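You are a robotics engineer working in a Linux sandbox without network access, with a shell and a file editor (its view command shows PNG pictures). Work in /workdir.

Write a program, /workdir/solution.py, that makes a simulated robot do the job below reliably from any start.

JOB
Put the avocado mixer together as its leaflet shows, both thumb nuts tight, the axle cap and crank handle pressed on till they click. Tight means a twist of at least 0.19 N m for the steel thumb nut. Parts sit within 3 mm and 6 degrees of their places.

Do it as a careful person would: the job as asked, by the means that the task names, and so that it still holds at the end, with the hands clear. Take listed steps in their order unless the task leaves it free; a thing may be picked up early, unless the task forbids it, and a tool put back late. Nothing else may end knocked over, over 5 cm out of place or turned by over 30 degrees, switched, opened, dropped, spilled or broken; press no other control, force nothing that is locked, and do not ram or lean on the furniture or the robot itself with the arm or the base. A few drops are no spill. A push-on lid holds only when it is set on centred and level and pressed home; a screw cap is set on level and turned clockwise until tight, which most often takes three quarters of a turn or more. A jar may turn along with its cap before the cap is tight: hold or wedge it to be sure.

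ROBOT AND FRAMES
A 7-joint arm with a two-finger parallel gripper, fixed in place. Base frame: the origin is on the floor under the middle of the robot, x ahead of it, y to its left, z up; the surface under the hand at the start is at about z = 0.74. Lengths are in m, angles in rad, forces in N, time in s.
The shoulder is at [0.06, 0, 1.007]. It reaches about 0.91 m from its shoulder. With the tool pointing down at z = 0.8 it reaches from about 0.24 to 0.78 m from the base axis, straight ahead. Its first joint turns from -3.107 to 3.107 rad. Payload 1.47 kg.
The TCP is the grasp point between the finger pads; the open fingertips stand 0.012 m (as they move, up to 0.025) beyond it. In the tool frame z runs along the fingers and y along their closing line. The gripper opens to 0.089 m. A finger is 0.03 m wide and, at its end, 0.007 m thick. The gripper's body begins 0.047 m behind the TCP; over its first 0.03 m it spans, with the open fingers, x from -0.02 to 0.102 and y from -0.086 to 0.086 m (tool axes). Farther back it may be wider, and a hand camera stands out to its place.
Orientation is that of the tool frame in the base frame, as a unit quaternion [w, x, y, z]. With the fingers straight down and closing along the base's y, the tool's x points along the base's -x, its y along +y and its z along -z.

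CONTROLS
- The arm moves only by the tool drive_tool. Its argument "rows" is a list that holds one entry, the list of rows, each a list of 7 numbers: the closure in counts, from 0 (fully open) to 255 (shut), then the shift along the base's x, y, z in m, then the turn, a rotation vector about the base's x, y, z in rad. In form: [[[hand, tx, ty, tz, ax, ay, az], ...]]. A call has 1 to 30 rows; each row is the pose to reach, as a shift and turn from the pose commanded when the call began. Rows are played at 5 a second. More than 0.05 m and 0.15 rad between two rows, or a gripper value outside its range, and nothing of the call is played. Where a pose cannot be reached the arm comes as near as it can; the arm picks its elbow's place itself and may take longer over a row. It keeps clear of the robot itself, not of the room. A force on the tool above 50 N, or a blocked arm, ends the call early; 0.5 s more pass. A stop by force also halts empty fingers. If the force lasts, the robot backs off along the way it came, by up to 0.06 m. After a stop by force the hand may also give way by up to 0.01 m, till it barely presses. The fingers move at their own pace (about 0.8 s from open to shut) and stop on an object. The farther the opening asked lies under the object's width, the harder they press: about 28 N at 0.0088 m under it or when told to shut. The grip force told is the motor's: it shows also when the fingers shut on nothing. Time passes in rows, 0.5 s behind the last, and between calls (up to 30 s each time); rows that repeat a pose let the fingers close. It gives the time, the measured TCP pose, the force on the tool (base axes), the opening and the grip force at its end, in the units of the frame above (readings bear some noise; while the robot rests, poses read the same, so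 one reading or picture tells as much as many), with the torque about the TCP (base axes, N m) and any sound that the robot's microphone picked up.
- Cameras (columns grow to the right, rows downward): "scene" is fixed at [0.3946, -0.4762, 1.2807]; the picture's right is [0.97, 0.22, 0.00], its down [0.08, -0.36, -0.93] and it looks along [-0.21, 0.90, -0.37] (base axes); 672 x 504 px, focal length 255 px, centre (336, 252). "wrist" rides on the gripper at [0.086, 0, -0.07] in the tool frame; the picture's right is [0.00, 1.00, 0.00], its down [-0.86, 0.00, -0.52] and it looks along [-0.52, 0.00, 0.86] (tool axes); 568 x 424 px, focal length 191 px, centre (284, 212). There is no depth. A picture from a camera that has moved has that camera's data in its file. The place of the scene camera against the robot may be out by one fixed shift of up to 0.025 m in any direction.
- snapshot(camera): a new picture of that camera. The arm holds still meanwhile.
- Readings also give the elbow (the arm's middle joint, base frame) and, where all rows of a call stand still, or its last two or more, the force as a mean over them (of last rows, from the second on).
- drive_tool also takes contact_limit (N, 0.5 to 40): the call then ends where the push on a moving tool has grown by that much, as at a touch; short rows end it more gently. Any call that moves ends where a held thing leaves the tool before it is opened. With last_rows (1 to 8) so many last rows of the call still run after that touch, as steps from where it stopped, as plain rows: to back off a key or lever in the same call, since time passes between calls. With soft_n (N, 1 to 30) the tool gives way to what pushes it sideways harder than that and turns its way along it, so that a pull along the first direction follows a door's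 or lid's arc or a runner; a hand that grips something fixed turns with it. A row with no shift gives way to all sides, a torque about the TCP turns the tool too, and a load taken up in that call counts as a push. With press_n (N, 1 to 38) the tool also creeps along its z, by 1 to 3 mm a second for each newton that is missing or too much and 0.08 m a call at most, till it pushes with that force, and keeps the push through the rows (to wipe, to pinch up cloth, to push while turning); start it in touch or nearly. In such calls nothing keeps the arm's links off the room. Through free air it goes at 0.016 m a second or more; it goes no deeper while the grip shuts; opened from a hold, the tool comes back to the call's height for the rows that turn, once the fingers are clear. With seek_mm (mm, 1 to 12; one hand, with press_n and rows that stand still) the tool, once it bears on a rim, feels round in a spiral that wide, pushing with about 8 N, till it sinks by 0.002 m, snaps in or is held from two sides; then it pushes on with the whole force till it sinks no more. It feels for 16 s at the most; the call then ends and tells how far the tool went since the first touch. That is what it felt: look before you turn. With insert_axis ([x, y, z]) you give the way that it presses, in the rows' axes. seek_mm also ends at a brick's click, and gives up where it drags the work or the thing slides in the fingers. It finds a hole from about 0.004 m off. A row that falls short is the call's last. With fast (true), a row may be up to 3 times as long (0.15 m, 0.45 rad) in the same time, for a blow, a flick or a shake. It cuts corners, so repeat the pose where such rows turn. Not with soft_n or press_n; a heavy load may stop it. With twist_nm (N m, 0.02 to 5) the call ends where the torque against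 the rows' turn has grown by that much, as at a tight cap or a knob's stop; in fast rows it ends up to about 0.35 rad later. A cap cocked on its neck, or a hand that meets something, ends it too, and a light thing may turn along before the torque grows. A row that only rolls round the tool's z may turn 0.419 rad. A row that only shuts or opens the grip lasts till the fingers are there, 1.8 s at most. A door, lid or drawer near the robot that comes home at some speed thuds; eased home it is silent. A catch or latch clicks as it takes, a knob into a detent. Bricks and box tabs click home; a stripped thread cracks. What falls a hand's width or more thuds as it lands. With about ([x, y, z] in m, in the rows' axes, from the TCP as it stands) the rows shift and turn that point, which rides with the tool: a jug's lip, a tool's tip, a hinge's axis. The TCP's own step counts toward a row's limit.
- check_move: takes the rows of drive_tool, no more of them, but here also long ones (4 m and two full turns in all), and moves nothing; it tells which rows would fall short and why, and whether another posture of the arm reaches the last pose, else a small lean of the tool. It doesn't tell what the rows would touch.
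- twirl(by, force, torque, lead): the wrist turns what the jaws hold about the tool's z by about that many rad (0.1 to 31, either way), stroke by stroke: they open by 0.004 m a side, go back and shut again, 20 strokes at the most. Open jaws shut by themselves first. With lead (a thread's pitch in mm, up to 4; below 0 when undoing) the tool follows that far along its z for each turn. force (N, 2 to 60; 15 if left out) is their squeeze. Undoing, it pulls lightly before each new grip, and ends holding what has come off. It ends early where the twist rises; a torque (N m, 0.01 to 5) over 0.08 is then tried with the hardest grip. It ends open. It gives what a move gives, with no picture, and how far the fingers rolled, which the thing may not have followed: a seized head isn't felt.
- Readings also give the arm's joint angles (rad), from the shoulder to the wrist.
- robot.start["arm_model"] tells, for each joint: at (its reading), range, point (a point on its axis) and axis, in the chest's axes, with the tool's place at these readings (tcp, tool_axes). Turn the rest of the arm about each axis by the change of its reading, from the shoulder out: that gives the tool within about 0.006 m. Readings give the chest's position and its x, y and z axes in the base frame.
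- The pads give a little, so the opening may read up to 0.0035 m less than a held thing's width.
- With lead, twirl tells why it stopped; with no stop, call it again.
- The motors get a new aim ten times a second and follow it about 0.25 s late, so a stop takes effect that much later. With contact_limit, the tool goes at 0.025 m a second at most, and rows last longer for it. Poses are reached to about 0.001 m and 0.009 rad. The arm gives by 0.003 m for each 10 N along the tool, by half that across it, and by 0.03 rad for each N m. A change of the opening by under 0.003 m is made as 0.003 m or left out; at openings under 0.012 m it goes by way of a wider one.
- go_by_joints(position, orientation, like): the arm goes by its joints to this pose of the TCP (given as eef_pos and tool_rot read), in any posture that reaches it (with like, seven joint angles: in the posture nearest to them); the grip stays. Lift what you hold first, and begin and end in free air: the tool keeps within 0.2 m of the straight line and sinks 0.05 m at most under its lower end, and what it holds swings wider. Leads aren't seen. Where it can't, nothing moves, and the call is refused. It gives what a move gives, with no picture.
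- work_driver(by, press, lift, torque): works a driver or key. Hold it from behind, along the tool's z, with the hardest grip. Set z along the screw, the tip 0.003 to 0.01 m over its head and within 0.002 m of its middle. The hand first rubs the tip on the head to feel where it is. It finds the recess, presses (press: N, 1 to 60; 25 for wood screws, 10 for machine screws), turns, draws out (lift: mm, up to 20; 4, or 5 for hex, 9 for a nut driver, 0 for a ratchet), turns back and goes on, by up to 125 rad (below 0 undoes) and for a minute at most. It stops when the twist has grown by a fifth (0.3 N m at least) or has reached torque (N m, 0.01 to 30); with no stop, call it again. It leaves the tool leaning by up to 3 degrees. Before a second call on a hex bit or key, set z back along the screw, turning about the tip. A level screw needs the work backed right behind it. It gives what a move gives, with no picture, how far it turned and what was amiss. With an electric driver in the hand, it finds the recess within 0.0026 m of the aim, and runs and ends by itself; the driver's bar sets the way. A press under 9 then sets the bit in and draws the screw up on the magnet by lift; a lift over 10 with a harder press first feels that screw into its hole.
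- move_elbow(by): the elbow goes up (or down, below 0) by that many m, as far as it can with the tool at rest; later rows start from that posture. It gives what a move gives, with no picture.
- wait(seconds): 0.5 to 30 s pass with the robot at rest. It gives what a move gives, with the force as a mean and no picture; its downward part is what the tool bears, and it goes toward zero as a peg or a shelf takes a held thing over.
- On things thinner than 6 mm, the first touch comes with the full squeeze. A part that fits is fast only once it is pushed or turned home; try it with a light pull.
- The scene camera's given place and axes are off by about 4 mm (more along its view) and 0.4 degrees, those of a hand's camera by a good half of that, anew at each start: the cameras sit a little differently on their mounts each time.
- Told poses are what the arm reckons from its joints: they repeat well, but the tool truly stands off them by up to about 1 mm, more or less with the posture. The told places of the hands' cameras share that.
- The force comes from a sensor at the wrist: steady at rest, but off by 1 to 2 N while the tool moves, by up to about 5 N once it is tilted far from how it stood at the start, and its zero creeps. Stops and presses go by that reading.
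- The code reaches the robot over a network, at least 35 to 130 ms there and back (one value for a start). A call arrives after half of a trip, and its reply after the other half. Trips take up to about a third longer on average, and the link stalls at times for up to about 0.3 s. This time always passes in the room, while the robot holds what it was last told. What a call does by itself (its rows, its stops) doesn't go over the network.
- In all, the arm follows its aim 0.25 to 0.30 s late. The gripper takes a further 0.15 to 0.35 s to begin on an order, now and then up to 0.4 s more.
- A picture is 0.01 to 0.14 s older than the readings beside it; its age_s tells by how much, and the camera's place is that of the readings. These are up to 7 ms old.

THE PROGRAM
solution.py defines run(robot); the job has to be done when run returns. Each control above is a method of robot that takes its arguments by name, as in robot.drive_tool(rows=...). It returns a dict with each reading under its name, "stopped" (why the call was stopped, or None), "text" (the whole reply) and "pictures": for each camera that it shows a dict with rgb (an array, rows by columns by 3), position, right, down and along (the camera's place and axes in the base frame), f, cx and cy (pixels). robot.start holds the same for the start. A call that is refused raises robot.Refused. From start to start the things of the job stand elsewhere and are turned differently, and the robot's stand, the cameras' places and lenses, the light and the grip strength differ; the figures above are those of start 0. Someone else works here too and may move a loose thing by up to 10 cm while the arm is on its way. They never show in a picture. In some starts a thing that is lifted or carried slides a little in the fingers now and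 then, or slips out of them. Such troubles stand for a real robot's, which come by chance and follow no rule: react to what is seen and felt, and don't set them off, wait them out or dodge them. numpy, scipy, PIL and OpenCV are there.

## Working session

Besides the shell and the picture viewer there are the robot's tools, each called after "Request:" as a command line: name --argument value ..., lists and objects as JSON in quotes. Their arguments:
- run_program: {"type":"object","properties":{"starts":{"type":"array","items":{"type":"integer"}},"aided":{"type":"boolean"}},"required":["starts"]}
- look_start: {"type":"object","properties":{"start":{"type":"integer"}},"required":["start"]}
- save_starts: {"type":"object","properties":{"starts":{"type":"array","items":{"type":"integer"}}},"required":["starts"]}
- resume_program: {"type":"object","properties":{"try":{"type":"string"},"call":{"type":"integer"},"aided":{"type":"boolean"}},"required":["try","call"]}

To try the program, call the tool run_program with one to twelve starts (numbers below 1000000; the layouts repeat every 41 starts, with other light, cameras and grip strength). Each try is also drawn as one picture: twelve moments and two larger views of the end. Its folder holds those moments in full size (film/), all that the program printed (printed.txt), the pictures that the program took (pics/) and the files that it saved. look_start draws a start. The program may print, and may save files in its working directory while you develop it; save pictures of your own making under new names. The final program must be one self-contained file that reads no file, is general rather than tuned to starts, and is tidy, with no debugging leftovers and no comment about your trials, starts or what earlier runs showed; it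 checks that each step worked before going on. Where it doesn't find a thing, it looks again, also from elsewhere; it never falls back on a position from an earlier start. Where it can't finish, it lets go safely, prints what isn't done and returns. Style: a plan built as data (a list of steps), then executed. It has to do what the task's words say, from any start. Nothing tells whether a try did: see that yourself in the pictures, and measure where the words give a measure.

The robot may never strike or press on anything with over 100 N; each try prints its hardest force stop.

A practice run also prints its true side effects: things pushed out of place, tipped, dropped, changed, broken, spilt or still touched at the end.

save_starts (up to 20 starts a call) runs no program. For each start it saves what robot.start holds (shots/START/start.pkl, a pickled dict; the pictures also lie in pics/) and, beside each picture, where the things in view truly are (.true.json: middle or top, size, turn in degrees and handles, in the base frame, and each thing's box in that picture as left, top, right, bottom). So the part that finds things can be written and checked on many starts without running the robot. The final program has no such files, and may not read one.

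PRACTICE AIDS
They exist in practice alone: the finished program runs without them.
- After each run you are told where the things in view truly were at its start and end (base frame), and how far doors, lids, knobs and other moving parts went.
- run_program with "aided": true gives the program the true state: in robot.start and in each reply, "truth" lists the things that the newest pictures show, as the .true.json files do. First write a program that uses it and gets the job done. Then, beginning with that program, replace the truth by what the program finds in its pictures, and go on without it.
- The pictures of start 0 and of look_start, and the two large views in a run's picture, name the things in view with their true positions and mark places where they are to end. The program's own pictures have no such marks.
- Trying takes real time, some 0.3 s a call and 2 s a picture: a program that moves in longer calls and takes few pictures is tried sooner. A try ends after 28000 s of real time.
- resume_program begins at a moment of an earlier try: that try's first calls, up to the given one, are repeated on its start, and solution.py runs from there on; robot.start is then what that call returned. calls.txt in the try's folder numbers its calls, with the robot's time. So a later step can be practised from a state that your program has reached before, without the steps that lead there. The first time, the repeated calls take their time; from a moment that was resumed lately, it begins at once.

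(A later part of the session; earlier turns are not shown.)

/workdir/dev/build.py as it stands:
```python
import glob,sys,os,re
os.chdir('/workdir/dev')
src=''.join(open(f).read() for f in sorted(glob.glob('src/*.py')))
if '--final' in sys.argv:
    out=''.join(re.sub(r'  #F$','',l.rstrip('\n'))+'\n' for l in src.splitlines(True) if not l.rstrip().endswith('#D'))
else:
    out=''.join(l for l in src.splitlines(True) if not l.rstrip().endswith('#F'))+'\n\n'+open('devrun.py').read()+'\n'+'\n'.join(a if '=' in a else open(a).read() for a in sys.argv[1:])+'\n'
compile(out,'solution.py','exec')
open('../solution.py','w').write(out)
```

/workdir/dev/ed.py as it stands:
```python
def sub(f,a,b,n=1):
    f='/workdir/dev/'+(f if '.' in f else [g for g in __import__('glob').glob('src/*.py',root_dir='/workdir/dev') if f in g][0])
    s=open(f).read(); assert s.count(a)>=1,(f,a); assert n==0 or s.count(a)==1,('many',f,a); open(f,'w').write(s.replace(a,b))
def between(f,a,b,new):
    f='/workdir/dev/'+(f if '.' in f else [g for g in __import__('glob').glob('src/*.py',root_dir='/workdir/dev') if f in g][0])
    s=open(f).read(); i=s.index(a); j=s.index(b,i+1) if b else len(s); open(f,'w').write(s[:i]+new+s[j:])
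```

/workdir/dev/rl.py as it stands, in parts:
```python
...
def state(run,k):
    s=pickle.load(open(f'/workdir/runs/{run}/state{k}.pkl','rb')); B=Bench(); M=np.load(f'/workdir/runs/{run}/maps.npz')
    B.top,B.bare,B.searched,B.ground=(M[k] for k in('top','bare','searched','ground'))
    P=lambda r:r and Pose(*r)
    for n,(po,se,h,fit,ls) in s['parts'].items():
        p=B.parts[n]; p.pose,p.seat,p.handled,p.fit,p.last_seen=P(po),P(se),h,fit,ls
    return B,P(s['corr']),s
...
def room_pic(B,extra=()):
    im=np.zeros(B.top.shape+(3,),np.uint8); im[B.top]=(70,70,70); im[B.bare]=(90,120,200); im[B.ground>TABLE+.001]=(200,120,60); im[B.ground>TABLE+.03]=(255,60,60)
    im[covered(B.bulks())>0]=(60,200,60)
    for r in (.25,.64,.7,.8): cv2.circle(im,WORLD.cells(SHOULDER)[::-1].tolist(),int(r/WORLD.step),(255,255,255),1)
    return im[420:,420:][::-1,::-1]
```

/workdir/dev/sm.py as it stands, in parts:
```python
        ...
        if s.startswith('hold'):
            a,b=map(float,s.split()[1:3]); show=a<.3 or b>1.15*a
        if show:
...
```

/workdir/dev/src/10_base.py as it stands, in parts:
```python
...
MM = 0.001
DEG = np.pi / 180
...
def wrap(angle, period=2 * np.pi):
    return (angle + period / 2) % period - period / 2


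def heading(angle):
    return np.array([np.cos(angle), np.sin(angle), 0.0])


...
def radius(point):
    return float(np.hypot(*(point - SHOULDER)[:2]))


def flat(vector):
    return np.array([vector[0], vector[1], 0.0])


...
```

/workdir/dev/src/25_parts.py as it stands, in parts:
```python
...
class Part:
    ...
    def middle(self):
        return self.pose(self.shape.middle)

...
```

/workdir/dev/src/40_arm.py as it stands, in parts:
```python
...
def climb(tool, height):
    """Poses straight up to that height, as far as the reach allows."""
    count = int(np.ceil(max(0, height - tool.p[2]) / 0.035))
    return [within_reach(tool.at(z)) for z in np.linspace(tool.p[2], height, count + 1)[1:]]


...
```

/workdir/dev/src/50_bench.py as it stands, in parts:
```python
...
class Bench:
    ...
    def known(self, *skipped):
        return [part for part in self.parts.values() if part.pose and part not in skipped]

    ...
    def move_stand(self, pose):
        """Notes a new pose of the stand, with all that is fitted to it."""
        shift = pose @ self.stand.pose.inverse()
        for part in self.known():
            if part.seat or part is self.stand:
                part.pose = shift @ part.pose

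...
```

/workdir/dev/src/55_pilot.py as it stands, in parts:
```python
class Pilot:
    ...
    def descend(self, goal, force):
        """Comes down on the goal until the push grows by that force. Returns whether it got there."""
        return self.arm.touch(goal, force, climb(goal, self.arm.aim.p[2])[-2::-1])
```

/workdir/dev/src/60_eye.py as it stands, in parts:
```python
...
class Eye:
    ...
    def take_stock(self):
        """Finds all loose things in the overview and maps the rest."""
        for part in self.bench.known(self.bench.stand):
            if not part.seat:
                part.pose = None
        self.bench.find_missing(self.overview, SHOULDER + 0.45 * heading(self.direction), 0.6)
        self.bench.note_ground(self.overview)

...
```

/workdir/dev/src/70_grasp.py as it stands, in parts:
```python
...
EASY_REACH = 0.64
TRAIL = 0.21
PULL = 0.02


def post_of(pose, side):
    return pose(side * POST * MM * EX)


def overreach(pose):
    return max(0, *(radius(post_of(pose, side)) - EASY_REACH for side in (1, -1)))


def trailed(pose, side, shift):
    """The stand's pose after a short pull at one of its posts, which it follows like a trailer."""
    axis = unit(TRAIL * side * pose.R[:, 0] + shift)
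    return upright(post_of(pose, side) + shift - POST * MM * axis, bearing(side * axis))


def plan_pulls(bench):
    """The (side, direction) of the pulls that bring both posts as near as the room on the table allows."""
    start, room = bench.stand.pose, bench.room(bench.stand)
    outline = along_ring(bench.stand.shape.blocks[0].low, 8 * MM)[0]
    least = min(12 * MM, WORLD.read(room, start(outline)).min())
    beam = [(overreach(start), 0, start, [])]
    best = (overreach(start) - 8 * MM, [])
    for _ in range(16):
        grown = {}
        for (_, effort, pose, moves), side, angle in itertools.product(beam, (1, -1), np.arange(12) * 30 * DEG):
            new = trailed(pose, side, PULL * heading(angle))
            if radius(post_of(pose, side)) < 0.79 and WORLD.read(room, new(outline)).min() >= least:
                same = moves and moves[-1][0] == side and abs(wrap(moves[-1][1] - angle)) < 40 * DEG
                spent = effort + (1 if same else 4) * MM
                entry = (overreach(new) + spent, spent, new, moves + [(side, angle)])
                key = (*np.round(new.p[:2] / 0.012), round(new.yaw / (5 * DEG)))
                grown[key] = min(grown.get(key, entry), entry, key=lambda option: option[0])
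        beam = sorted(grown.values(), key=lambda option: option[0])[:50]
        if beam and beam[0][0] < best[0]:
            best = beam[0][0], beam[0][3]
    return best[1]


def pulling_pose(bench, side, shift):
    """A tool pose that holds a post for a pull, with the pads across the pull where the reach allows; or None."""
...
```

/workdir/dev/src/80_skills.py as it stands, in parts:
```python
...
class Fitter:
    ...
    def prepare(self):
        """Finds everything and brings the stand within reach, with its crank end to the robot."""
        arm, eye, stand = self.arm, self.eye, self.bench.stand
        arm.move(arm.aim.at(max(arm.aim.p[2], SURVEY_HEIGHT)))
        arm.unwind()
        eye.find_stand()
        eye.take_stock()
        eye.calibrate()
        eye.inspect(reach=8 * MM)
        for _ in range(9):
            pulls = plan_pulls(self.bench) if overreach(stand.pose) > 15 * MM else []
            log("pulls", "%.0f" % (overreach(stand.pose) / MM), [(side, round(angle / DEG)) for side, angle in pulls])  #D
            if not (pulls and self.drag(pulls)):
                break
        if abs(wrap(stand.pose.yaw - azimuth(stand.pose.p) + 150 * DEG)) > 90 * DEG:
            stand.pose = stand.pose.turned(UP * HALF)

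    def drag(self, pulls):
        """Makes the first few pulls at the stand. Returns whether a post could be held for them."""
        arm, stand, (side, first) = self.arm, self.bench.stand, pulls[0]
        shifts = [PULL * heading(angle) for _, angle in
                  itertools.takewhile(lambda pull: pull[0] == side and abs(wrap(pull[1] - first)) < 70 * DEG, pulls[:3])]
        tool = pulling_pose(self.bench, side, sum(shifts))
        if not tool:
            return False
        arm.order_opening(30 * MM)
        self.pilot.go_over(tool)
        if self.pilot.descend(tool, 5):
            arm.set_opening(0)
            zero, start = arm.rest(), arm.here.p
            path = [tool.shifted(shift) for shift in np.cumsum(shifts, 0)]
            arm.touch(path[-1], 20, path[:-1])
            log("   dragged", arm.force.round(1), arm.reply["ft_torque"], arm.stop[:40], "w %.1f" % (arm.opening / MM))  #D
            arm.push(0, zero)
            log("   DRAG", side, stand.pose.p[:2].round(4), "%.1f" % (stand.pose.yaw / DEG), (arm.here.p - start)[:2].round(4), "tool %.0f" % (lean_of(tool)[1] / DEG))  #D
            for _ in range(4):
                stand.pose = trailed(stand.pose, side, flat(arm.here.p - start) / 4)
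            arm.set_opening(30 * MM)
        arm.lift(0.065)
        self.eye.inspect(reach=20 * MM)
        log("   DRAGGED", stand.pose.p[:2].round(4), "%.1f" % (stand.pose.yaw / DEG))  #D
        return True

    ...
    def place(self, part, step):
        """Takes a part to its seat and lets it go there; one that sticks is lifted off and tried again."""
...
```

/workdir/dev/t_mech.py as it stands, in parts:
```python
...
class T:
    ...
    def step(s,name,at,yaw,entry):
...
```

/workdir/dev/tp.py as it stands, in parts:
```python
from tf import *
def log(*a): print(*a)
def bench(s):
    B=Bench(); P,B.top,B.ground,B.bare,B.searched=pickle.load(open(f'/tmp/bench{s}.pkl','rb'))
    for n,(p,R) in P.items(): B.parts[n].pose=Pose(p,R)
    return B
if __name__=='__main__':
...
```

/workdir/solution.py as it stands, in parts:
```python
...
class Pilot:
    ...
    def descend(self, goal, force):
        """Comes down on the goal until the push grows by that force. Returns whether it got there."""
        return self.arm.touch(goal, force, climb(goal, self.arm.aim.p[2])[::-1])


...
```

```bash
cd /workdir/dev; python - <<'E'
from ed import *
sub('pilot',"climb(goal, self.arm.aim.p[2])[-2::-1])","climb(goal, self.arm.aim.p[2])[::-1])")
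E
cat > /tmp/q.py <<'E'
from rl import *
B,corr,s=state('022_start10',0)
st=B.stand; print(st.pose.p,st.pose.yaw/DEG,[radius(post_of(st.pose,k)) for k in (1,-1)],overreach(st.pose), plan_pulls(B))
im=room_pic(B); cv2.imwrite('/tmp/a.png',cv2.resize(im[:,:,::-1].copy(),None,fx=1.6,fy=1.6,interpolation=cv2.INTER_NEAREST))
for p in B.known(): print(p.name,p.middle.round(2),end='; ')
E
python - < /tmp/q.py; grep -v "can row 1$" ../runs/022_start10/log.txt | tail -12 | cut -c1-140
```

```text
[0.55172401 0.48616584 0.73999999] -46.27085787497412 [0.6970425834456954, 0.7003078483565308] 0.0603078483565308 []
stand [0.55 0.49 0.83]; peg board [0.23 0.58 0.75]; gear deck [0.45 0.4  0.76]; top plate [0.41 0.34 0.76]; bowl [0.42 0.63 0.78]; splash guard [0.72 0.3  0.75]; axle block [0.53 0.19 0.75]; paddle [0.22 0.62 0.82]; crank axle [0.55 0.18 0.79]; short axle [0.5  0.19 0.77]; double gear [0.32 0.55 0.77]; drive gear [0.23 0.33 0.76]; crank arm [0.18 0.45 0.75]; handle [0.67 0.11 0.75]; cap [0.41 0.21 0.75]; small gear [0.35 0.29 0.75]; bushing [0.64 0.2  0.75]; first sleeve [0.75 0.16 0.76]; second sleeve [0.63 0.05 0.76]; first nut [0.59 0.12 0.75]; second nut [0.56 0.08 0.75];    search gear deck 0.57 False
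   located c126 p44 [0.447 0.4   0.761] r 0.56 fit 0.62 ERR [ 0.5 -0.2 -0. ] tilt 0/0 dyaw 0.0
   plan gear deck 7 inf
   plan gear deck 31 inf
   plan gear deck 13 inf
  TROUBLE there is no way to take it to its place
   search gear deck 0.50 False
   located c131 p46 [0.446 0.4   0.761] r 0.56 fit 0.63 ERR [ 0.4  0.1 -0. ] tilt 0/0 dyaw 0.1
   plan gear deck 7 inf
   plan gear deck 31 inf
   plan gear deck 13 inf
  TROUBLE there is no way to take it to its place
```

View /tmp/a.png

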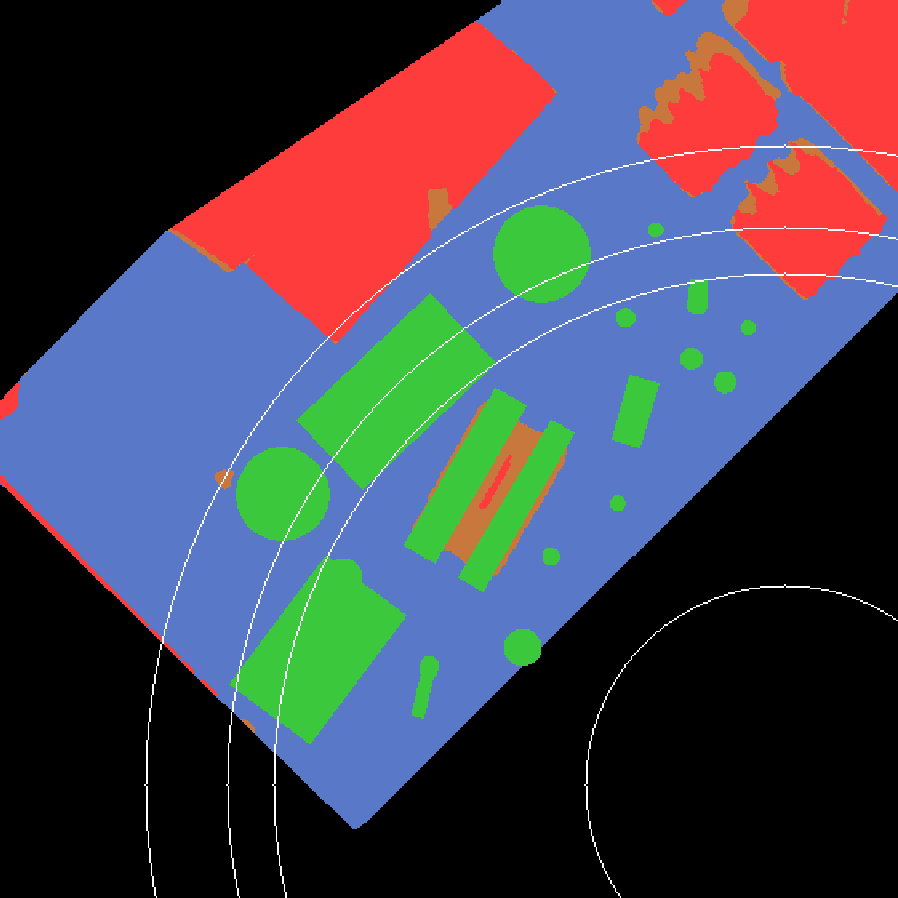

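```bash
cd /workdir/dev; python - <<'E'
from ed import *
sub('grasp',"PULL = 0.02\n","PULL = 0.015\n")
sub('grasp',"least = min(12 * MM,","least = min(7 * MM,")
sub('grasp',"for _ in range(16):","for _ in range(20):")
sub('grasp','''    return max(0, *(radius(post_of(pose, side)) - EASY_REACH for side in (1, -1)))
''','''    """How far the posts stand beyond easy reach; the farther one counts most."""
    return float(np.sort([max(0, radius(post_of(pose, side)) - EASY_REACH) for side in (1, -1)]) @ (0.4, 1))
''')
sub('grasp',"(1 if same else 4) * MM","(0.7 if same else 3.5) * MM")
sub('grasp',"/ 0.012), round(new.yaw / (5 * DEG)))","/ 0.009), round(new.yaw / (4 * DEG)))")
sub('skills',"pulls[:3])]","pulls[:4])]")
between('skills',"        for _ in range(9):\n            pulls","        if abs(wrap(stand.pose.yaw","        self.draw_near()\n")
sub('skills','''    def drag(self, pulls):''','''    def draw_near(self):
        for _ in range(9):
            pulls = plan_pulls(self.bench) if overreach(self.bench.stand.pose) > 15 * MM else []
            log("pulls", "%.0f" % (overreach(self.bench.stand.pose) / MM), [(side, round(angle / DEG)) for side, angle in pulls])  #D
            if not (pulls and self.drag(pulls)):
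                return

    def drag(self, pulls):''')
sub('skills','''            for _ in range(4):
                stand.pose = trailed(stand.pose, side, flat(arm.here.p - start) / 4)
''','''            for _ in range(4):
                self.bench.move_stand(trailed(stand.pose, side, flat(arm.here.p - start) / 4))
''')
sub('skills','''        if not part.seat:
            self.place(part, step)
''','''        if step.part == "gear deck" and not (part.seat or self.pilot.part):
            self.draw_near()
        if not part.seat:
            self.place(part, step)
''')
E
ls /tmp/bench*; cat > /tmp/q.py <<'E'
from rl import *
import tp
def log(*a): pass
for s in (10,):
    B,corr,_=state('022_start%d'%s,0); st=B.stand; t0=time.time()
    pulls=plan_pulls(B); print(overreach(st.pose),time.time()-t0)
    for side,a in pulls:
        t=pulling_pose(B,side,PULL*heading(a)); st.pose=trailed(st.pose,side,PULL*heading(a)); print((side,round(a/DEG),t and round(180-t.tilt/DEG)),end=' ')
    print([radius(post_of(st.pose,k)) for k in (1,-1)])
E
python - < /tmp/q.py
```

```text
/tmp/bench1.pkl
/tmp/bench11.pkl
/tmp/bench16.pkl
/tmp/bench2.pkl
/tmp/bench3.pkl
/tmp/bench4.pkl
/tmp/bench5.pkl
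/tmp/bench8.pkl
0.08312488173480895 1.08919095993042
(-1, 240, 10) (-1, 240, 10) (-1, 210, 0) (-1, 210, 0) [0.691305334847886, 0.6429490714778062]
```

```bash
cd /workdir/dev; python - <<'E'
from ed import *
sub('tp.py',"def bench(s):\n","def bench(s):\n    import rl,os\n    if not os.path.exists(f'/tmp/bench{s}.pkl'): return rl.state(sorted(glob.glob(f'/workdir/runs/*_start{s}/state0.pkl'))[-1].split('/')[3],0)[0]\n")
sub('tp.py',"def log(*a): print(*a)","def log(*a):\n    t=' '.join(map(str,a))\n    if 'pitch 0 ' not in t or ' 31 ' in t: print(t)")
E
for s in 1 2 3 4 5 7 8 10 11 16; do python tp.py $s > /tmp/tp$s.txt 2>&1 & done; wait; for s in 1 2 3 4 5 7 8 10 11 16; do grep -v "press 0\|stroke (.*, 0)" /tmp/tp$s.txt | tr -s ' ' | cut -c1-170; done
```

```text
===== 1 over 0.17968745060836608
(-1, 270, 0) (-1, 270, 0) (1, 210, 30) (1, 240, 30) (1, 210, 30) (1, 180, 20) (1, 180, 20) (1, 180, 20) (1, 180, 10) (1, 210, 10) (1, 180, 10) (1, 210, 0) (1, 180, 0) (1,
 plan bowl 7 0.1 pitch -0 4.5 [-52.4 14.1 64.5] roll 16 -63
 plan paddle 13 0.0 pitch 0 8.66 [ 0. 0. 128.5] roll -17 -1
 plan splash guard 7 1.7 pitch 8 26 [ 0. 0. 16.8] roll -13 -1
 3.1s
 plan gear deck 7 8.7 pitch 0 44 [35. 0. 7.8] roll -59 -87
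 3.8s
 plan bushing 7 1.3 pitch 0 22 [ 0. 0. 14.8] roll 43 -1
 5.1s
 plan short axle 13 0.5 pitch 0 8 [ 0. 0. 43.2] roll -25 2
 2.1s
 plan crank axle 13 0.4 pitch 0 8.66 [ 0. 0. 70.] roll -22 -56
 2.8s
 plan small gear 7 inf
 plan small gear 31 inf
 plan small gear 31 6.1 pitch 145 20.6 [0. 0. 4.] roll 82 -103
 restaged at r 0.36 z 2.7 tilt 95
 plan small gear 7 inf
 plan small gear 31 6.0 pitch -40 16 [ 0. 0. 17.5] roll 84 -9
 restaged at r 0.36 z 1.6 tilt 0
 plan small gear 13 2.6 pitch 0 16 [ 0. 0. 15.5] roll 20 88
 42.1s
 plan double gear 7 2.6 pitch 0 16 [ 0. 0. 32.] roll -7 -43
 plan drive gear 7 2.5 pitch 0 16 [ 0. 0. 32.] roll 11 5
 plan first sleeve 7 1.1 pitch 0 17 [ 0. 0. 30.] roll 2 35
 plan second sleeve 7 2.8 pitch 0 17 [ 0. 0. 30.] roll 6 -51
 2.1s
 plan top plate 7 5.4 pitch 0 34 [0. 0. 2.] roll -84 -92
 plan first nut 7 0.6 pitch 0 26 [0. 0. 8.4] roll 5 5
 plan second nut 7 inf
 plan second nut 31 inf
 plan second nut 31 9.4 pitch 69 13.3 [-4. 0. 6.6] roll 3 -16
 restaged at r 0.61 z 0.0 tilt 90
 plan second nut 7 inf
 plan second nut 31 6.6 pitch -40 26 [ 0. 0. 10.4] roll 76 -74
 restaged at r 0.61 z 3.6 tilt 0
 plan second nut 13 0.7 pitch 0 26 [0. 0. 8.4] roll -1 -82
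 9.6s
 plan crank arm 7 2.0 pitch 0 20 [ 0. 0. 19.] roll 64 -85
 plan handle 7 inf
 plan handle 31 4.6 pitch -45 25.6 [ 0. 0. 31.] roll 1 -74
 restaged at r 0.61 z 0.0 tilt 0
 plan handle 13 0.0 pitch 0 25.6 [ 0. 0. 31.] roll -1 0
 plan cap 7 0.6 pitch 0 18 [0. 0. 7.6] roll 7 -70
===== 2 over 0.0
-> 0.0 0.0s
 plan bowl 7 2.3 pitch 16 4.5 [ 14.1 -52.4 64.5] roll -38 88
 6.1s
 plan paddle 13 0.1 pitch 0 8.66 [ 0. 0. 128.5] roll -32 -3
 plan splash guard 7 1.0 pitch 0 26 [ 0. 0. 16.8] roll 4 -3
 plan gear deck 7 5.8 pitch 0 44 [35. 0. 7.8] roll -81 -89
 4.0s
 plan bushing 7 1.1 pitch 0 22 [ 0. 0. 14.8] roll -37 -3
 2.2s
 plan short axle 13 0.4 pitch 0 8 [ 0. 0. 43.2] roll -21 0
 3.9s
 plan crank axle 13 0.5 pitch 0 8.66 [ 0. 0. 72.] roll -18 3
 4.9s
 plan small gear 7 3.1 pitch 0 16 [ 0. 0. 15.5] roll 58 -78
 3.1s
 plan double gear 7 2.6 pitch 0 16 [ 0. 0. 32.] roll -5 -60
 plan drive gear 7 4.2 pitch -8 16 [ 0. 0. 32.8] roll 57 -25
 4.5s
 plan first sleeve 7 2.5 pitch 0 17 [ 0. 0. 30.] roll -4 3
 plan second sleeve 7 3.1 pitch 0 17 [ 0. 0. 30.] roll 1 83
 2.6s
 plan top plate 7 5.1 pitch 0 34 [0. 0. 4.] roll -85 -94
 plan first nut 7 0.6 pitch 0 26 [0. 0. 8.4] roll -0 3
 2.4s
 plan second nut 7 0.7 pitch 0 26 [0. 0. 8.4] roll 1 -83
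 2.5s
 plan crank arm 7 inf
 plan crank arm 31 inf
 plan crank arm 31 inf
 plan crank arm 31 3.9 pitch -63 6.8 [28. -0. 21.9] roll -85 17
 restaged at r 0.45 z 0.0 tilt 90
 plan crank arm 7 inf
 plan crank arm 31 5.6 pitch -34 71.4 [25.7 0. 21. ] roll -74 -42
 restaged at r 0.45 z 0.0 tilt 0
 plan crank arm 13 1.6 pitch 0 20 [ 0. 0. 19.] roll 45 -87
 26.1s
 plan handle 7 inf
 plan handle 31 12.5 pitch 55 25.6 [ 0. 0. 29.9] roll -39 2
 restaged at r 0.60 z 0.0 tilt 0
 plan handle 13 0.0 pitch 0 25.6 [ 0. 0. 31.] roll 1 -2
 7.8s
 plan cap 7 0.6 pitch 0 18 [0. 0. 7.6] roll 18 78
===== 3 over 0.0
-> 0.0 0.0s
 plan bowl 7 0.2 pitch -0 4.5 [ 27.2 -47. 64.5] roll -34 58
 plan paddle 13 0.1 pitch 0 8.66 [ 0. 0. 128.5] roll -30 -6
 plan splash guard 7 1.0 pitch 0 26 [ 0. 0. 16.8] roll -0 -6
 plan gear deck 7 4.9 pitch 8 44 [35. 0. 9.] roll 85 88
 4.2s
 plan bushing 7 1.0 pitch 0 22 [ 0. 0. 14.8] roll -2 9
 plan short axle 13 0.5 pitch 0 8 [ 0. 0. 43.2] roll -59 -2
 3.0s
 plan crank axle 13 0.3 pitch 0 8.66 [ 0. 0. 70.] roll 7 -59
 2.5s
 plan small gear 7 2.6 pitch 0 16 [ 0. 0. 15.5] roll -1 -51
 6.5s
 plan double gear 7 3.3 pitch 0 16 [ 0. 0. 32.] roll -29 -52
 6.3s
 plan drive gear 7 4.4 pitch 0 16 [ 0. 0. 32.] roll -18 -59
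 4.4s
 plan first sleeve 7 2.5 pitch 0 17 [ 0. 0. 30.] roll 2 -1
 2.1s
 plan second sleeve 7 2.8 pitch 0 17 [ 0. 0. 30.] roll -7 -54
 2.6s
 plan top plate 7 2.1 pitch 0 34 [0. 0. 4.] roll 79 84
 plan first nut 7 0.6 pitch 0 26 [0. 0. 8.4] roll -4 -1
 2.6s
 plan second nut 7 0.7 pitch 0 26 [0. 0. 8.4] roll -2 -85
 2.6s
 plan crank arm 7 1.7 pitch 0 20 [ 0. 0. 19.] roll 68 -89
 2.1s
 plan handle 7 inf
 plan handle 31 4.2 pitch 55 25.6 [ 0. 0. 31.] roll 124 13
 restaged at r 0.58 z 0.0 tilt 0
 plan handle 13 0.0 pitch 0 25.6 [ 0. 0. 31.] roll -2 -4
 12.0s
 plan cap 7 0.6 pitch 0 18 [0. 0. 7.6] roll -6 -74
===== 4 over 0.13164273751537092
(1, 150, 30) (1, 150, 20) (1, 150, 20) (-1, 300, 0) (-1, 330, 0) (-1, 330, 0) (-1, 330, 0) (-1, 0, 0) (1, 180, 20) (1, 180, 20) (1, 180, 20) (1, 180, 20) (1, 180, 10) (1,
 plan bowl 7 0.7 pitch 0 4.5 [-52.4 -14.1 64.5] roll 50 -71
 4.5s
 plan paddle 13 0.1 pitch 0 8.66 [ 0. 0. 128.5] roll -26 -9
 plan splash guard 7 2.4 pitch 8 26 [ 0. 0. 16.8] roll 6 6
 5.7s
 plan gear deck 7 1.6 pitch 0 44 [0. 0. 7.] roll -50 81
 plan bushing 7 1.0 pitch 0 22 [ 0. 0. 14.8] roll -0 6
 2.4s
 plan short axle 13 0.5 pitch 0 8 [ 0. 0. 43.2] roll -46 -6
 2.2s
 plan crank axle 13 0.4 pitch 0 8.66 [ 0. 0. 70.] roll 19 -64
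 2.9s
 plan small gear 7 3.0 pitch 0 16 [ 0. 0. 16.2] roll -59 -85
 4.8s
 plan double gear 7 2.6 pitch 0 16 [ 0. 0. 32.] roll -6 54
 2.3s
 plan drive gear 7 2.5 pitch 0 16 [ 0. 0. 32.] roll -23 -3
 4.2s
 plan first sleeve 7 1.0 pitch 0 17 [ 0. 0. 30.] roll 1 12
 plan second sleeve 7 2.9 pitch 0 17 [ 0. 0. 30.] roll 5 -74
 2.7s
 plan top plate 7 6.7 pitch 0 34 [0. 0. 2.] roll -75 -100
 2.4s
 plan first nut 7 0.6 pitch 0 26 [0. 0. 8.4] roll -5 -3
 3.7s
 plan second nut 7 1.5 pitch 8 26 [0. 0. 8.4] roll -6 -90
 4.1s
 plan crank arm 7 1.7 pitch 0 20 [ 0. 0. 17.] roll 49 87
 plan handle 7 inf
 plan handle 31 4.8 pitch -50 25.6 [ 0. 0. 33.] roll 121 -91
 restaged at r 0.60 z 0.0 tilt 0
 plan handle 13 0.0 pitch 0 25.6 [ 0. 0. 31.] roll -2 7
 8.5s
 plan cap 7 0.6 pitch 0 18 [0. 0. 7.6] roll 6 72
===== 5 over 0.054169781719746624
(1, 150, 10) (1, 180, 10) (1, 150, 10) (1, 150, 0) (1, 150, 0) (1, 150, 0) (1, 150, 0) (1, 150, 0) (1, 180, 0) (1, 150, 0) (-1, 300, 0) (-1, 330, 0) -> 0.0 8.1s
 plan bowl 7 0.8 pitch 0 4.5 [-52.4 -14.1 64.5] roll 47 47
 4.3s
 plan paddle 13 0.1 pitch 0 8.66 [ 0. 0. 128.5] roll 35 21
 plan splash guard 7 1.0 pitch 0 26 [ 0. 0. 16.8] roll 5 6
 plan gear deck 7 3.0 pitch 0 44 [0. 0. 9.] roll 98 51
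 2.1s
 plan bushing 7 inf
 plan bushing 31 inf
 plan bushing 31 11.6 pitch -125 22 [ 0. 0. 12.] roll 99 32
 restaged at r 0.53 z 8.2 tilt 85
 plan bushing 7 inf
 plan bushing 31 3.7 pitch -34 22 [ 0. 0. 14.8] roll 34 -26
 restaged at r 0.53 z 0.0 tilt 0
 plan bushing 13 1.1 pitch 0 22 [ 0. 0. 14.8] roll -27 -9
 50.1s
 plan short axle 13 0.4 pitch 0 8 [ 0. 0. 43.2] roll -3 -7
 plan crank axle 13 0.5 pitch 0 8.66 [ 0. 0. 72.] roll -1 26
 plan small gear 7 2.5 pitch 0 16 [ 0. 0. 15.5] roll 36 50
 plan double gear 7 2.5 pitch 0 16 [ 0. 0. 32.] roll -3 23
 plan drive gear 7 2.5 pitch 0 16 [ 0. 0. 32.] roll -14 11
 2.9s
 plan first sleeve 7 4.0 pitch 16 17 [ 0. 0. 30.] roll 5 -1
 2.7s
 plan second sleeve 7 2.8 pitch 0 17 [ 0. 0. 30.] roll 7 45
 2.5s
 plan top plate 7 3.6 pitch 0 34 [0. 0. 4.] roll 98 51
 plan first nut 7 0.6 pitch 0 26 [0. 0. 8.4] roll 4 -1
 plan second nut 7 0.7 pitch 0 26 [0. 0. 8.4] roll 6 59
 plan crank arm 7 inf
 plan crank arm 31 inf
 plan crank arm 31 inf
 plan crank arm 31 3.7 pitch 76 6.8 [28. 0.7 21.9] roll -26 -84
 restaged at r 0.56 z 0.0 tilt 90
 plan crank arm 7 inf
 plan crank arm 31 5.5 pitch -34 71.4 [25.7 0. 21. ] roll 6 -53
 restaged at r 0.56 z 0.0 tilt 0
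 plan crank arm 13 3.2 pitch 0 20 [ 0. 0. 17.] roll 35 -124
 5.3s
 plan handle 7 inf
 plan handle 31 4.6 pitch -45 25.6 [ 0. 0. 30.7] roll -49 72
 restaged at r 0.60 z 0.0 tilt 0
 plan handle 13 0.0 pitch 0 25.6 [ 0. 0. 31.] roll -1 7
 plan cap 7 0.6 pitch 0 18 [0. 0. 8.4] roll 5 41
===== 7 over 0.0
-> 0.0 0.0s
 plan bowl 7 0.2 pitch 0 4.5 [-52.4 -14.1 64.5] roll 43 -56
 2.2s
 plan paddle 13 0.1 pitch 0 8.66 [ 0. 0. 128.5] roll -24 7
 plan splash guard 7 1.0 pitch 0 26 [ 0. 0. 16.8] roll -2 7
 plan gear deck 7 1.8 pitch 0 44 [0. 0. 7.] roll -79 -83
 plan bushing 7 1.0 pitch 0 22 [ 0. 0. 14.8] roll -2 7
 plan short axle 13 0.4 pitch 0 8 [ 0. 0. 43.2] roll 7 -5
 2.4s
 plan crank axle 13 0.3 pitch 0 8.66 [ 0. 0. 70.] roll 9 -48
 2.9s
 plan small gear 7 3.2 pitch 0 16 [ 0. 0. 15.5] roll 94 6
 6.0s
 plan double gear 7 2.6 pitch 0 16 [ 0. 0. 32.] roll 6 -50
 2.4s
 plan drive gear 7 2.6 pitch 0 16 [ 0. 0. 32.] roll 20 13
 3.7s
 plan first sleeve 7 2.5 pitch 0 17 [ 0. 0. 30.] roll 1 -3
 plan second sleeve 7 5.1 pitch 24 17 [ 0. 0. 30.] roll -36 92
 4.5s
 plan top plate 7 1.0 pitch 0 34 [0. 0. 4.] roll -77 -83
 plan first nut 7 0.6 pitch 0 26 [0. 0. 8.4] roll -7 -3
 2.8s
 plan second nut 7 0.7 pitch 0 26 [0. 0. 8.4] roll -5 -74
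 2.5s
 plan crank arm 7 2.0 pitch 0 20 [ 0. 0. 19.] roll 57 102
 plan handle 7 inf
 plan handle 31 inf
 plan handle 31 7.4 pitch 69 40 [-2. 0. 20.] roll -4 11
 restaged at r 0.60 z 0.0 tilt 85
 plan handle 7 inf
 plan handle 31 3.4 pitch 55 25.6 [ 0. 0. 31.] roll -77 11
 restaged at r 0.60 z 0.0 tilt 0
 plan handle 13 0.1 pitch 0 25.6 [ 0. 0. 31.] roll 25 -7
 17.0s
 plan cap 7 0.6 pitch 0 18 [0. 0. 7.6] roll 4 -62
===== 8 over 0.0
-> 0.0 0.0s
 plan bowl 7 0.2 pitch 0 4.5 [-38.4 -38.4 64.5] roll 84 -54
 2.7s
 plan paddle 13 0.1 pitch 0 8.66 [ 0. 0. 128.5] roll -25 9
 plan splash guard 7 1.0 pitch 0 26 [ 0. 0. 16.8] roll -1 -6
 plan gear deck 7 2.9 pitch 0 44 [35. 0. 9.] roll -69 -78
 2.3s
 plan bushing 7 1.0 pitch 0 22 [ 0. 0. 14.8] roll -6 -21
 plan short axle 13 0.4 pitch 0 8 [ 0. 0. 43.2] roll 4 -3
 3.0s
 plan crank axle 13 0.3 pitch 0 8.66 [ 0. 0. 70.] roll 6 -45
 2.6s
 plan small gear 7 2.8 pitch 0 16 [ 0. 0. 15.5] roll -48 113
 5.7s
 plan double gear 7 2.6 pitch 0 16 [ 0. 0. 32.] roll -4 -48
 2.5s
 plan drive gear 7 2.6 pitch 0 16 [ 0. 0. 32.] roll 25 15
 3.0s
 plan first sleeve 7 2.5 pitch 0 17 [ 0. 0. 30.] roll -3 -1
 plan second sleeve 7 2.7 pitch 0 17 [ 0. 0. 30.] roll 15 -71
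 plan top plate 7 5.2 pitch 0 34 [0. 0. 2.8] roll -74 -81
 plan first nut 7 0.6 pitch 0 26 [0. 0. 8.4] roll 1 -1
 2.7s
 plan second nut 7 0.7 pitch 0 26 [0. 0. 8.4] roll -5 -71
 2.4s
 plan crank arm 7 inf
 plan crank arm 31 inf
 plan crank arm 31 inf
 plan crank arm 31 inf
 plan crank arm 31 5.6 pitch -90 71.4 [25.7 0. 21. ] roll -17 -5
 restaged at r 0.59 z 0.0 tilt 90
 plan crank arm 7 inf
 plan crank arm 31 5.6 pitch -40 71.4 [25.7 0. 21. ] roll -5 -63
 restaged at r 0.59 z 0.0 tilt 0
 plan crank arm 13 1.4 pitch 0 20 [ 0. 0. 17.] roll 26 105
 25.4s
 plan handle 7 inf
 plan handle 31 5.8 pitch -45 25.6 [ 0. 0. 30.7] roll -6 -35
 restaged at r 0.40 z 0.0 tilt 0
 plan handle 13 0.0 pitch 0 25.6 [ 0. 0. 31.] roll -6 -5
 7.5s
 plan cap 7 0.6 pitch 0 18 [0. 0. 7.6] roll 5 -60
===== 10 over 0.08312488173480895
(-1, 240, 10) (-1, 240, 10) (-1, 210, 0) (-1, 210, 0) -> 0.052484963439008506 7.0s
 plan bowl 7 0.3 pitch 0 4.5 [-52.4 -14.1 64.5] roll 42 105
 2.7s
 plan paddle 13 0.3 pitch 0 8.66 [ 0. 0. 128.5] roll -23 14
 plan splash guard 7 1.7 pitch 8 26 [ 0. 0. 16.8] roll 5 -1
 3.6s
 plan gear deck 7 3.6 pitch 0 44 [-35. 0. 7.8] roll -80 -79
 4.9s
 plan bushing 7 1.0 pitch 0 22 [ 0. 0. 14.8] roll -4 -1
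 2.5s
 plan short axle 13 0.4 pitch 0 8 [ 0. 0. 43.2] roll -10 2
 2.7s
 plan crank axle 13 0.8 pitch 0 8.66 [ 0. 0. 70.] roll -6 -41
 2.9s
 plan small gear 7 2.5 pitch 0 16 [ 0. 0. 15.5] roll 15 -76
 4.3s
 plan double gear 7 2.9 pitch 0 16 [ 0. 0. 32.] roll -5 -13
 2.1s
 plan drive gear 7 3.7 pitch 8 16 [ 0. 0. 32.8] roll -81 31
 9.4s
 plan first sleeve 7 3.4 pitch 0 17 [ 0. 0. 30.] roll 2 6
 2.9s
 plan second sleeve 7 4.1 pitch 8 17 [ 0. 0. 30.] roll -5 -53
 4.9s
 plan top plate 7 4.9 pitch 0 34 [0. 0. 2.] roll -75 -76
 2.1s
 plan first nut 7 0.6 pitch 0 26 [0. 0. 8.4] roll 33 5
 2.2s
 plan second nut 7 1.8 pitch 8 26 [0. 0. 8.4] roll 7 -38
 stroke (60, 10)
 2.5s
 plan crank arm 7 4.3 pitch 8 20 [ 0. 0. 17.] roll -86 -71
 2.3s
 plan handle 7 inf
 plan handle 31 3.8 pitch -45 25.6 [ 0. 0. 31.] roll -13 78
 restaged at r 0.60 z 0.0 tilt 0
 plan handle 13 0.9 pitch 0 25.6 [ 0. 0. 31.] roll 5 0
 press 10
 5.1s
 plan cap 7 2.0 pitch 0 18 [0. 0. 7.6] roll -1 -11
 press 10
===== 11 over 0.15143437297951134
(-1, 180, 0) (1, 240, 30) (1, 270, 30) (1, 240, 30) (1, 270, 20) (1, 270, 20) (1, 270, 20) (1, 240, 20) (1, 240, 20) (1, 210, 10) (1, 210, 0) (1, 240, 0) (1, 240, 0) -> 0
 plan bowl 7 0.1 pitch -0 4.5 [-52.4 14.1 64.5] roll 8 -43
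 2.2s
 plan paddle 13 0.1 pitch 0 8.66 [ 0. 0. 128.5] roll -22 21
 plan splash guard 7 1.9 pitch 0 26 [ 0. 0. 16.8] roll -2 6
 plan gear deck 7 4.3 pitch 16 44 [0. 0. 9.] roll 101 112
 3.1s
 plan bushing 7 1.2 pitch 0 22 [ 0. 0. 14.8] roll -87 6
 3.2s
 plan short axle 13 0.4 pitch 0 8 [ 0. 0. 43.2] roll -20 -6
 3.4s
 plan crank axle 13 0.5 pitch 0 8.66 [ 0. 0. 72.] roll -16 27
 3.2s
 plan small gear 7 inf
 plan small gear 31 inf
 plan small gear 31 2.8 pitch 45 21 [-4. 0. 10.5] roll 54 -97
 restaged at r 0.62 z 0.0 tilt 95
 plan small gear 7 inf
 plan small gear 31 6.0 pitch -40 16 [ 0. 0. 17.5] roll -7 86
 restaged at r 0.60 z 1.6 tilt 0
 plan small gear 13 2.5 pitch 0 16 [ 0. 0. 15.5] roll 29 -70
 34.3s
 plan double gear 7 2.6 pitch 0 16 [ 0. 0. 32.] roll 0 -36
 plan drive gear 7 2.6 pitch 0 16 [ 0. 0. 32.] roll -17 -18
 3.3s
 plan first sleeve 7 2.5 pitch 0 17 [ 0. 0. 30.] roll 2 -4
 plan second sleeve 7 2.8 pitch 0 17 [ 0. 0. 30.] roll -4 -45
 plan top plate 7 0.9 pitch 0 34 [0. 0. 2.8] roll -78 -69
 plan first nut 7 0.6 pitch 0 26 [0. 0. 8.4] roll 9 -4
 plan second nut 7 inf
 plan second nut 31 4.6 pitch 34 26 [ 0. 0. 10.4] roll 5 -6
 restaged at r 0.60 z 0.0 tilt 0
 plan second nut 13 0.7 pitch 0 26 [0. 0. 8.4] roll -6 -60
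 10.1s
 plan crank arm 7 6.9 pitch 16 20 [ 0. 0. 17.] roll -47 117
 plan handle 7 inf
 plan handle 31 3.6 pitch 55 25.6 [ 0. 0. 31.] roll 71 0
 restaged at r 0.60 z 0.0 tilt 0
 plan handle 13 0.0 pitch 0 25.6 [ 0. 0. 31.] roll 0 7
 3.9s
 plan cap 7 0.5 pitch 0 18 [0. 0. 7.6] roll 7 -48
===== 16 over 0.05424259740137982
(1, 330, 10) (1, 330, 10) (1, 330, 10) (1, 330, 0) (1, 330, 0) (1, 0, 0) (-1, 180, 0) (-1, 180, 0) (-1, 150, 0) (-1, 180, 0) -> 0.0 7.8s
 plan bowl 7 0.4 pitch 0 4.5 [ 14.1 -52.4 64.5] roll 92 -23
 3.4s
 plan paddle 13 0.1 pitch 0 8.66 [ 0. 0. 128.5] roll -32 42
 plan splash guard 7 1.0 pitch 0 26 [ 0. 0. 16.8] roll 4 -3
 plan gear deck 7 2.1 pitch 0 44 [0. 0. 7.8] roll 89 -48
 plan bushing 7 1.0 pitch 0 22 [ 0. 0. 14.8] roll 18 -3
 3.2s
 plan short axle 13 0.5 pitch 0 8 [ 0. 0. 43.2] roll -35 -6
 3.2s
 plan crank axle 13 0.4 pitch 0 8.66 [ 0. 0. 70.] roll -29 -82
 3.5s
 plan small gear 7 inf
 plan small gear 31 inf
 plan small gear 31 5.9 pitch -72 21 [-6. 0. 10.5] roll 57 37
 restaged at r 0.57 z 0.0 tilt 95
 plan small gear 7 inf
 plan small gear 31 5.8 pitch -40 16 [ 0. 0. 17.5] roll -55 65
 restaged at r 0.57 z 1.6 tilt 0
 plan small gear 13 2.5 pitch 0 16 [ 0. 0. 15.5] roll 7 -48
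 42.9s
 plan double gear 7 2.5 pitch 0 16 [ 0. 0. 32.] roll 3 -21
 plan drive gear 7 2.6 pitch 0 16 [ 0. 0. 32.] roll 23 22
 plan first sleeve 7 2.5 pitch 0 17 [ 0. 0. 30.] roll 3 4
 plan second sleeve 7 2.8 pitch 0 17 [ 0. 0. 30.] roll -7 -42
 plan top plate 7 5.9 pitch 0 34 [0. 0. 2.8] roll 90 -48
 plan first nut 7 0.6 pitch 0 26 [0. 0. 8.4] roll 13 4
 2.3s
 plan second nut 7 0.9 pitch 0 26 [0. 0. 8.4] roll -18 -42
 plan crank arm 7 7.4 pitch -24 20 [ 0. 0. 17.] roll 5 126
 plan handle 7 inf
 plan handle 31 4.2 pitch 55 25.6 [ 0. 0. 29.9] roll -114 -0
 restaged at r 0.60 z 0.0 tilt 0
 plan handle 13 0.0 pitch 0 25.6 [ 0. 0. 31.] roll -1 -4
 6.3s
 plan cap 7 0.9 pitch 0 18 [0. 0. 8.4] roll -48 -53
```

```bash
cd /workdir/dev; python - <<'E'
from ed import *
sub('sm.py',"show=a<.3 or b>1.15*a","show=a<.3 or b>1.06*a")
E
python build.py; nproc
```

```text
2
```

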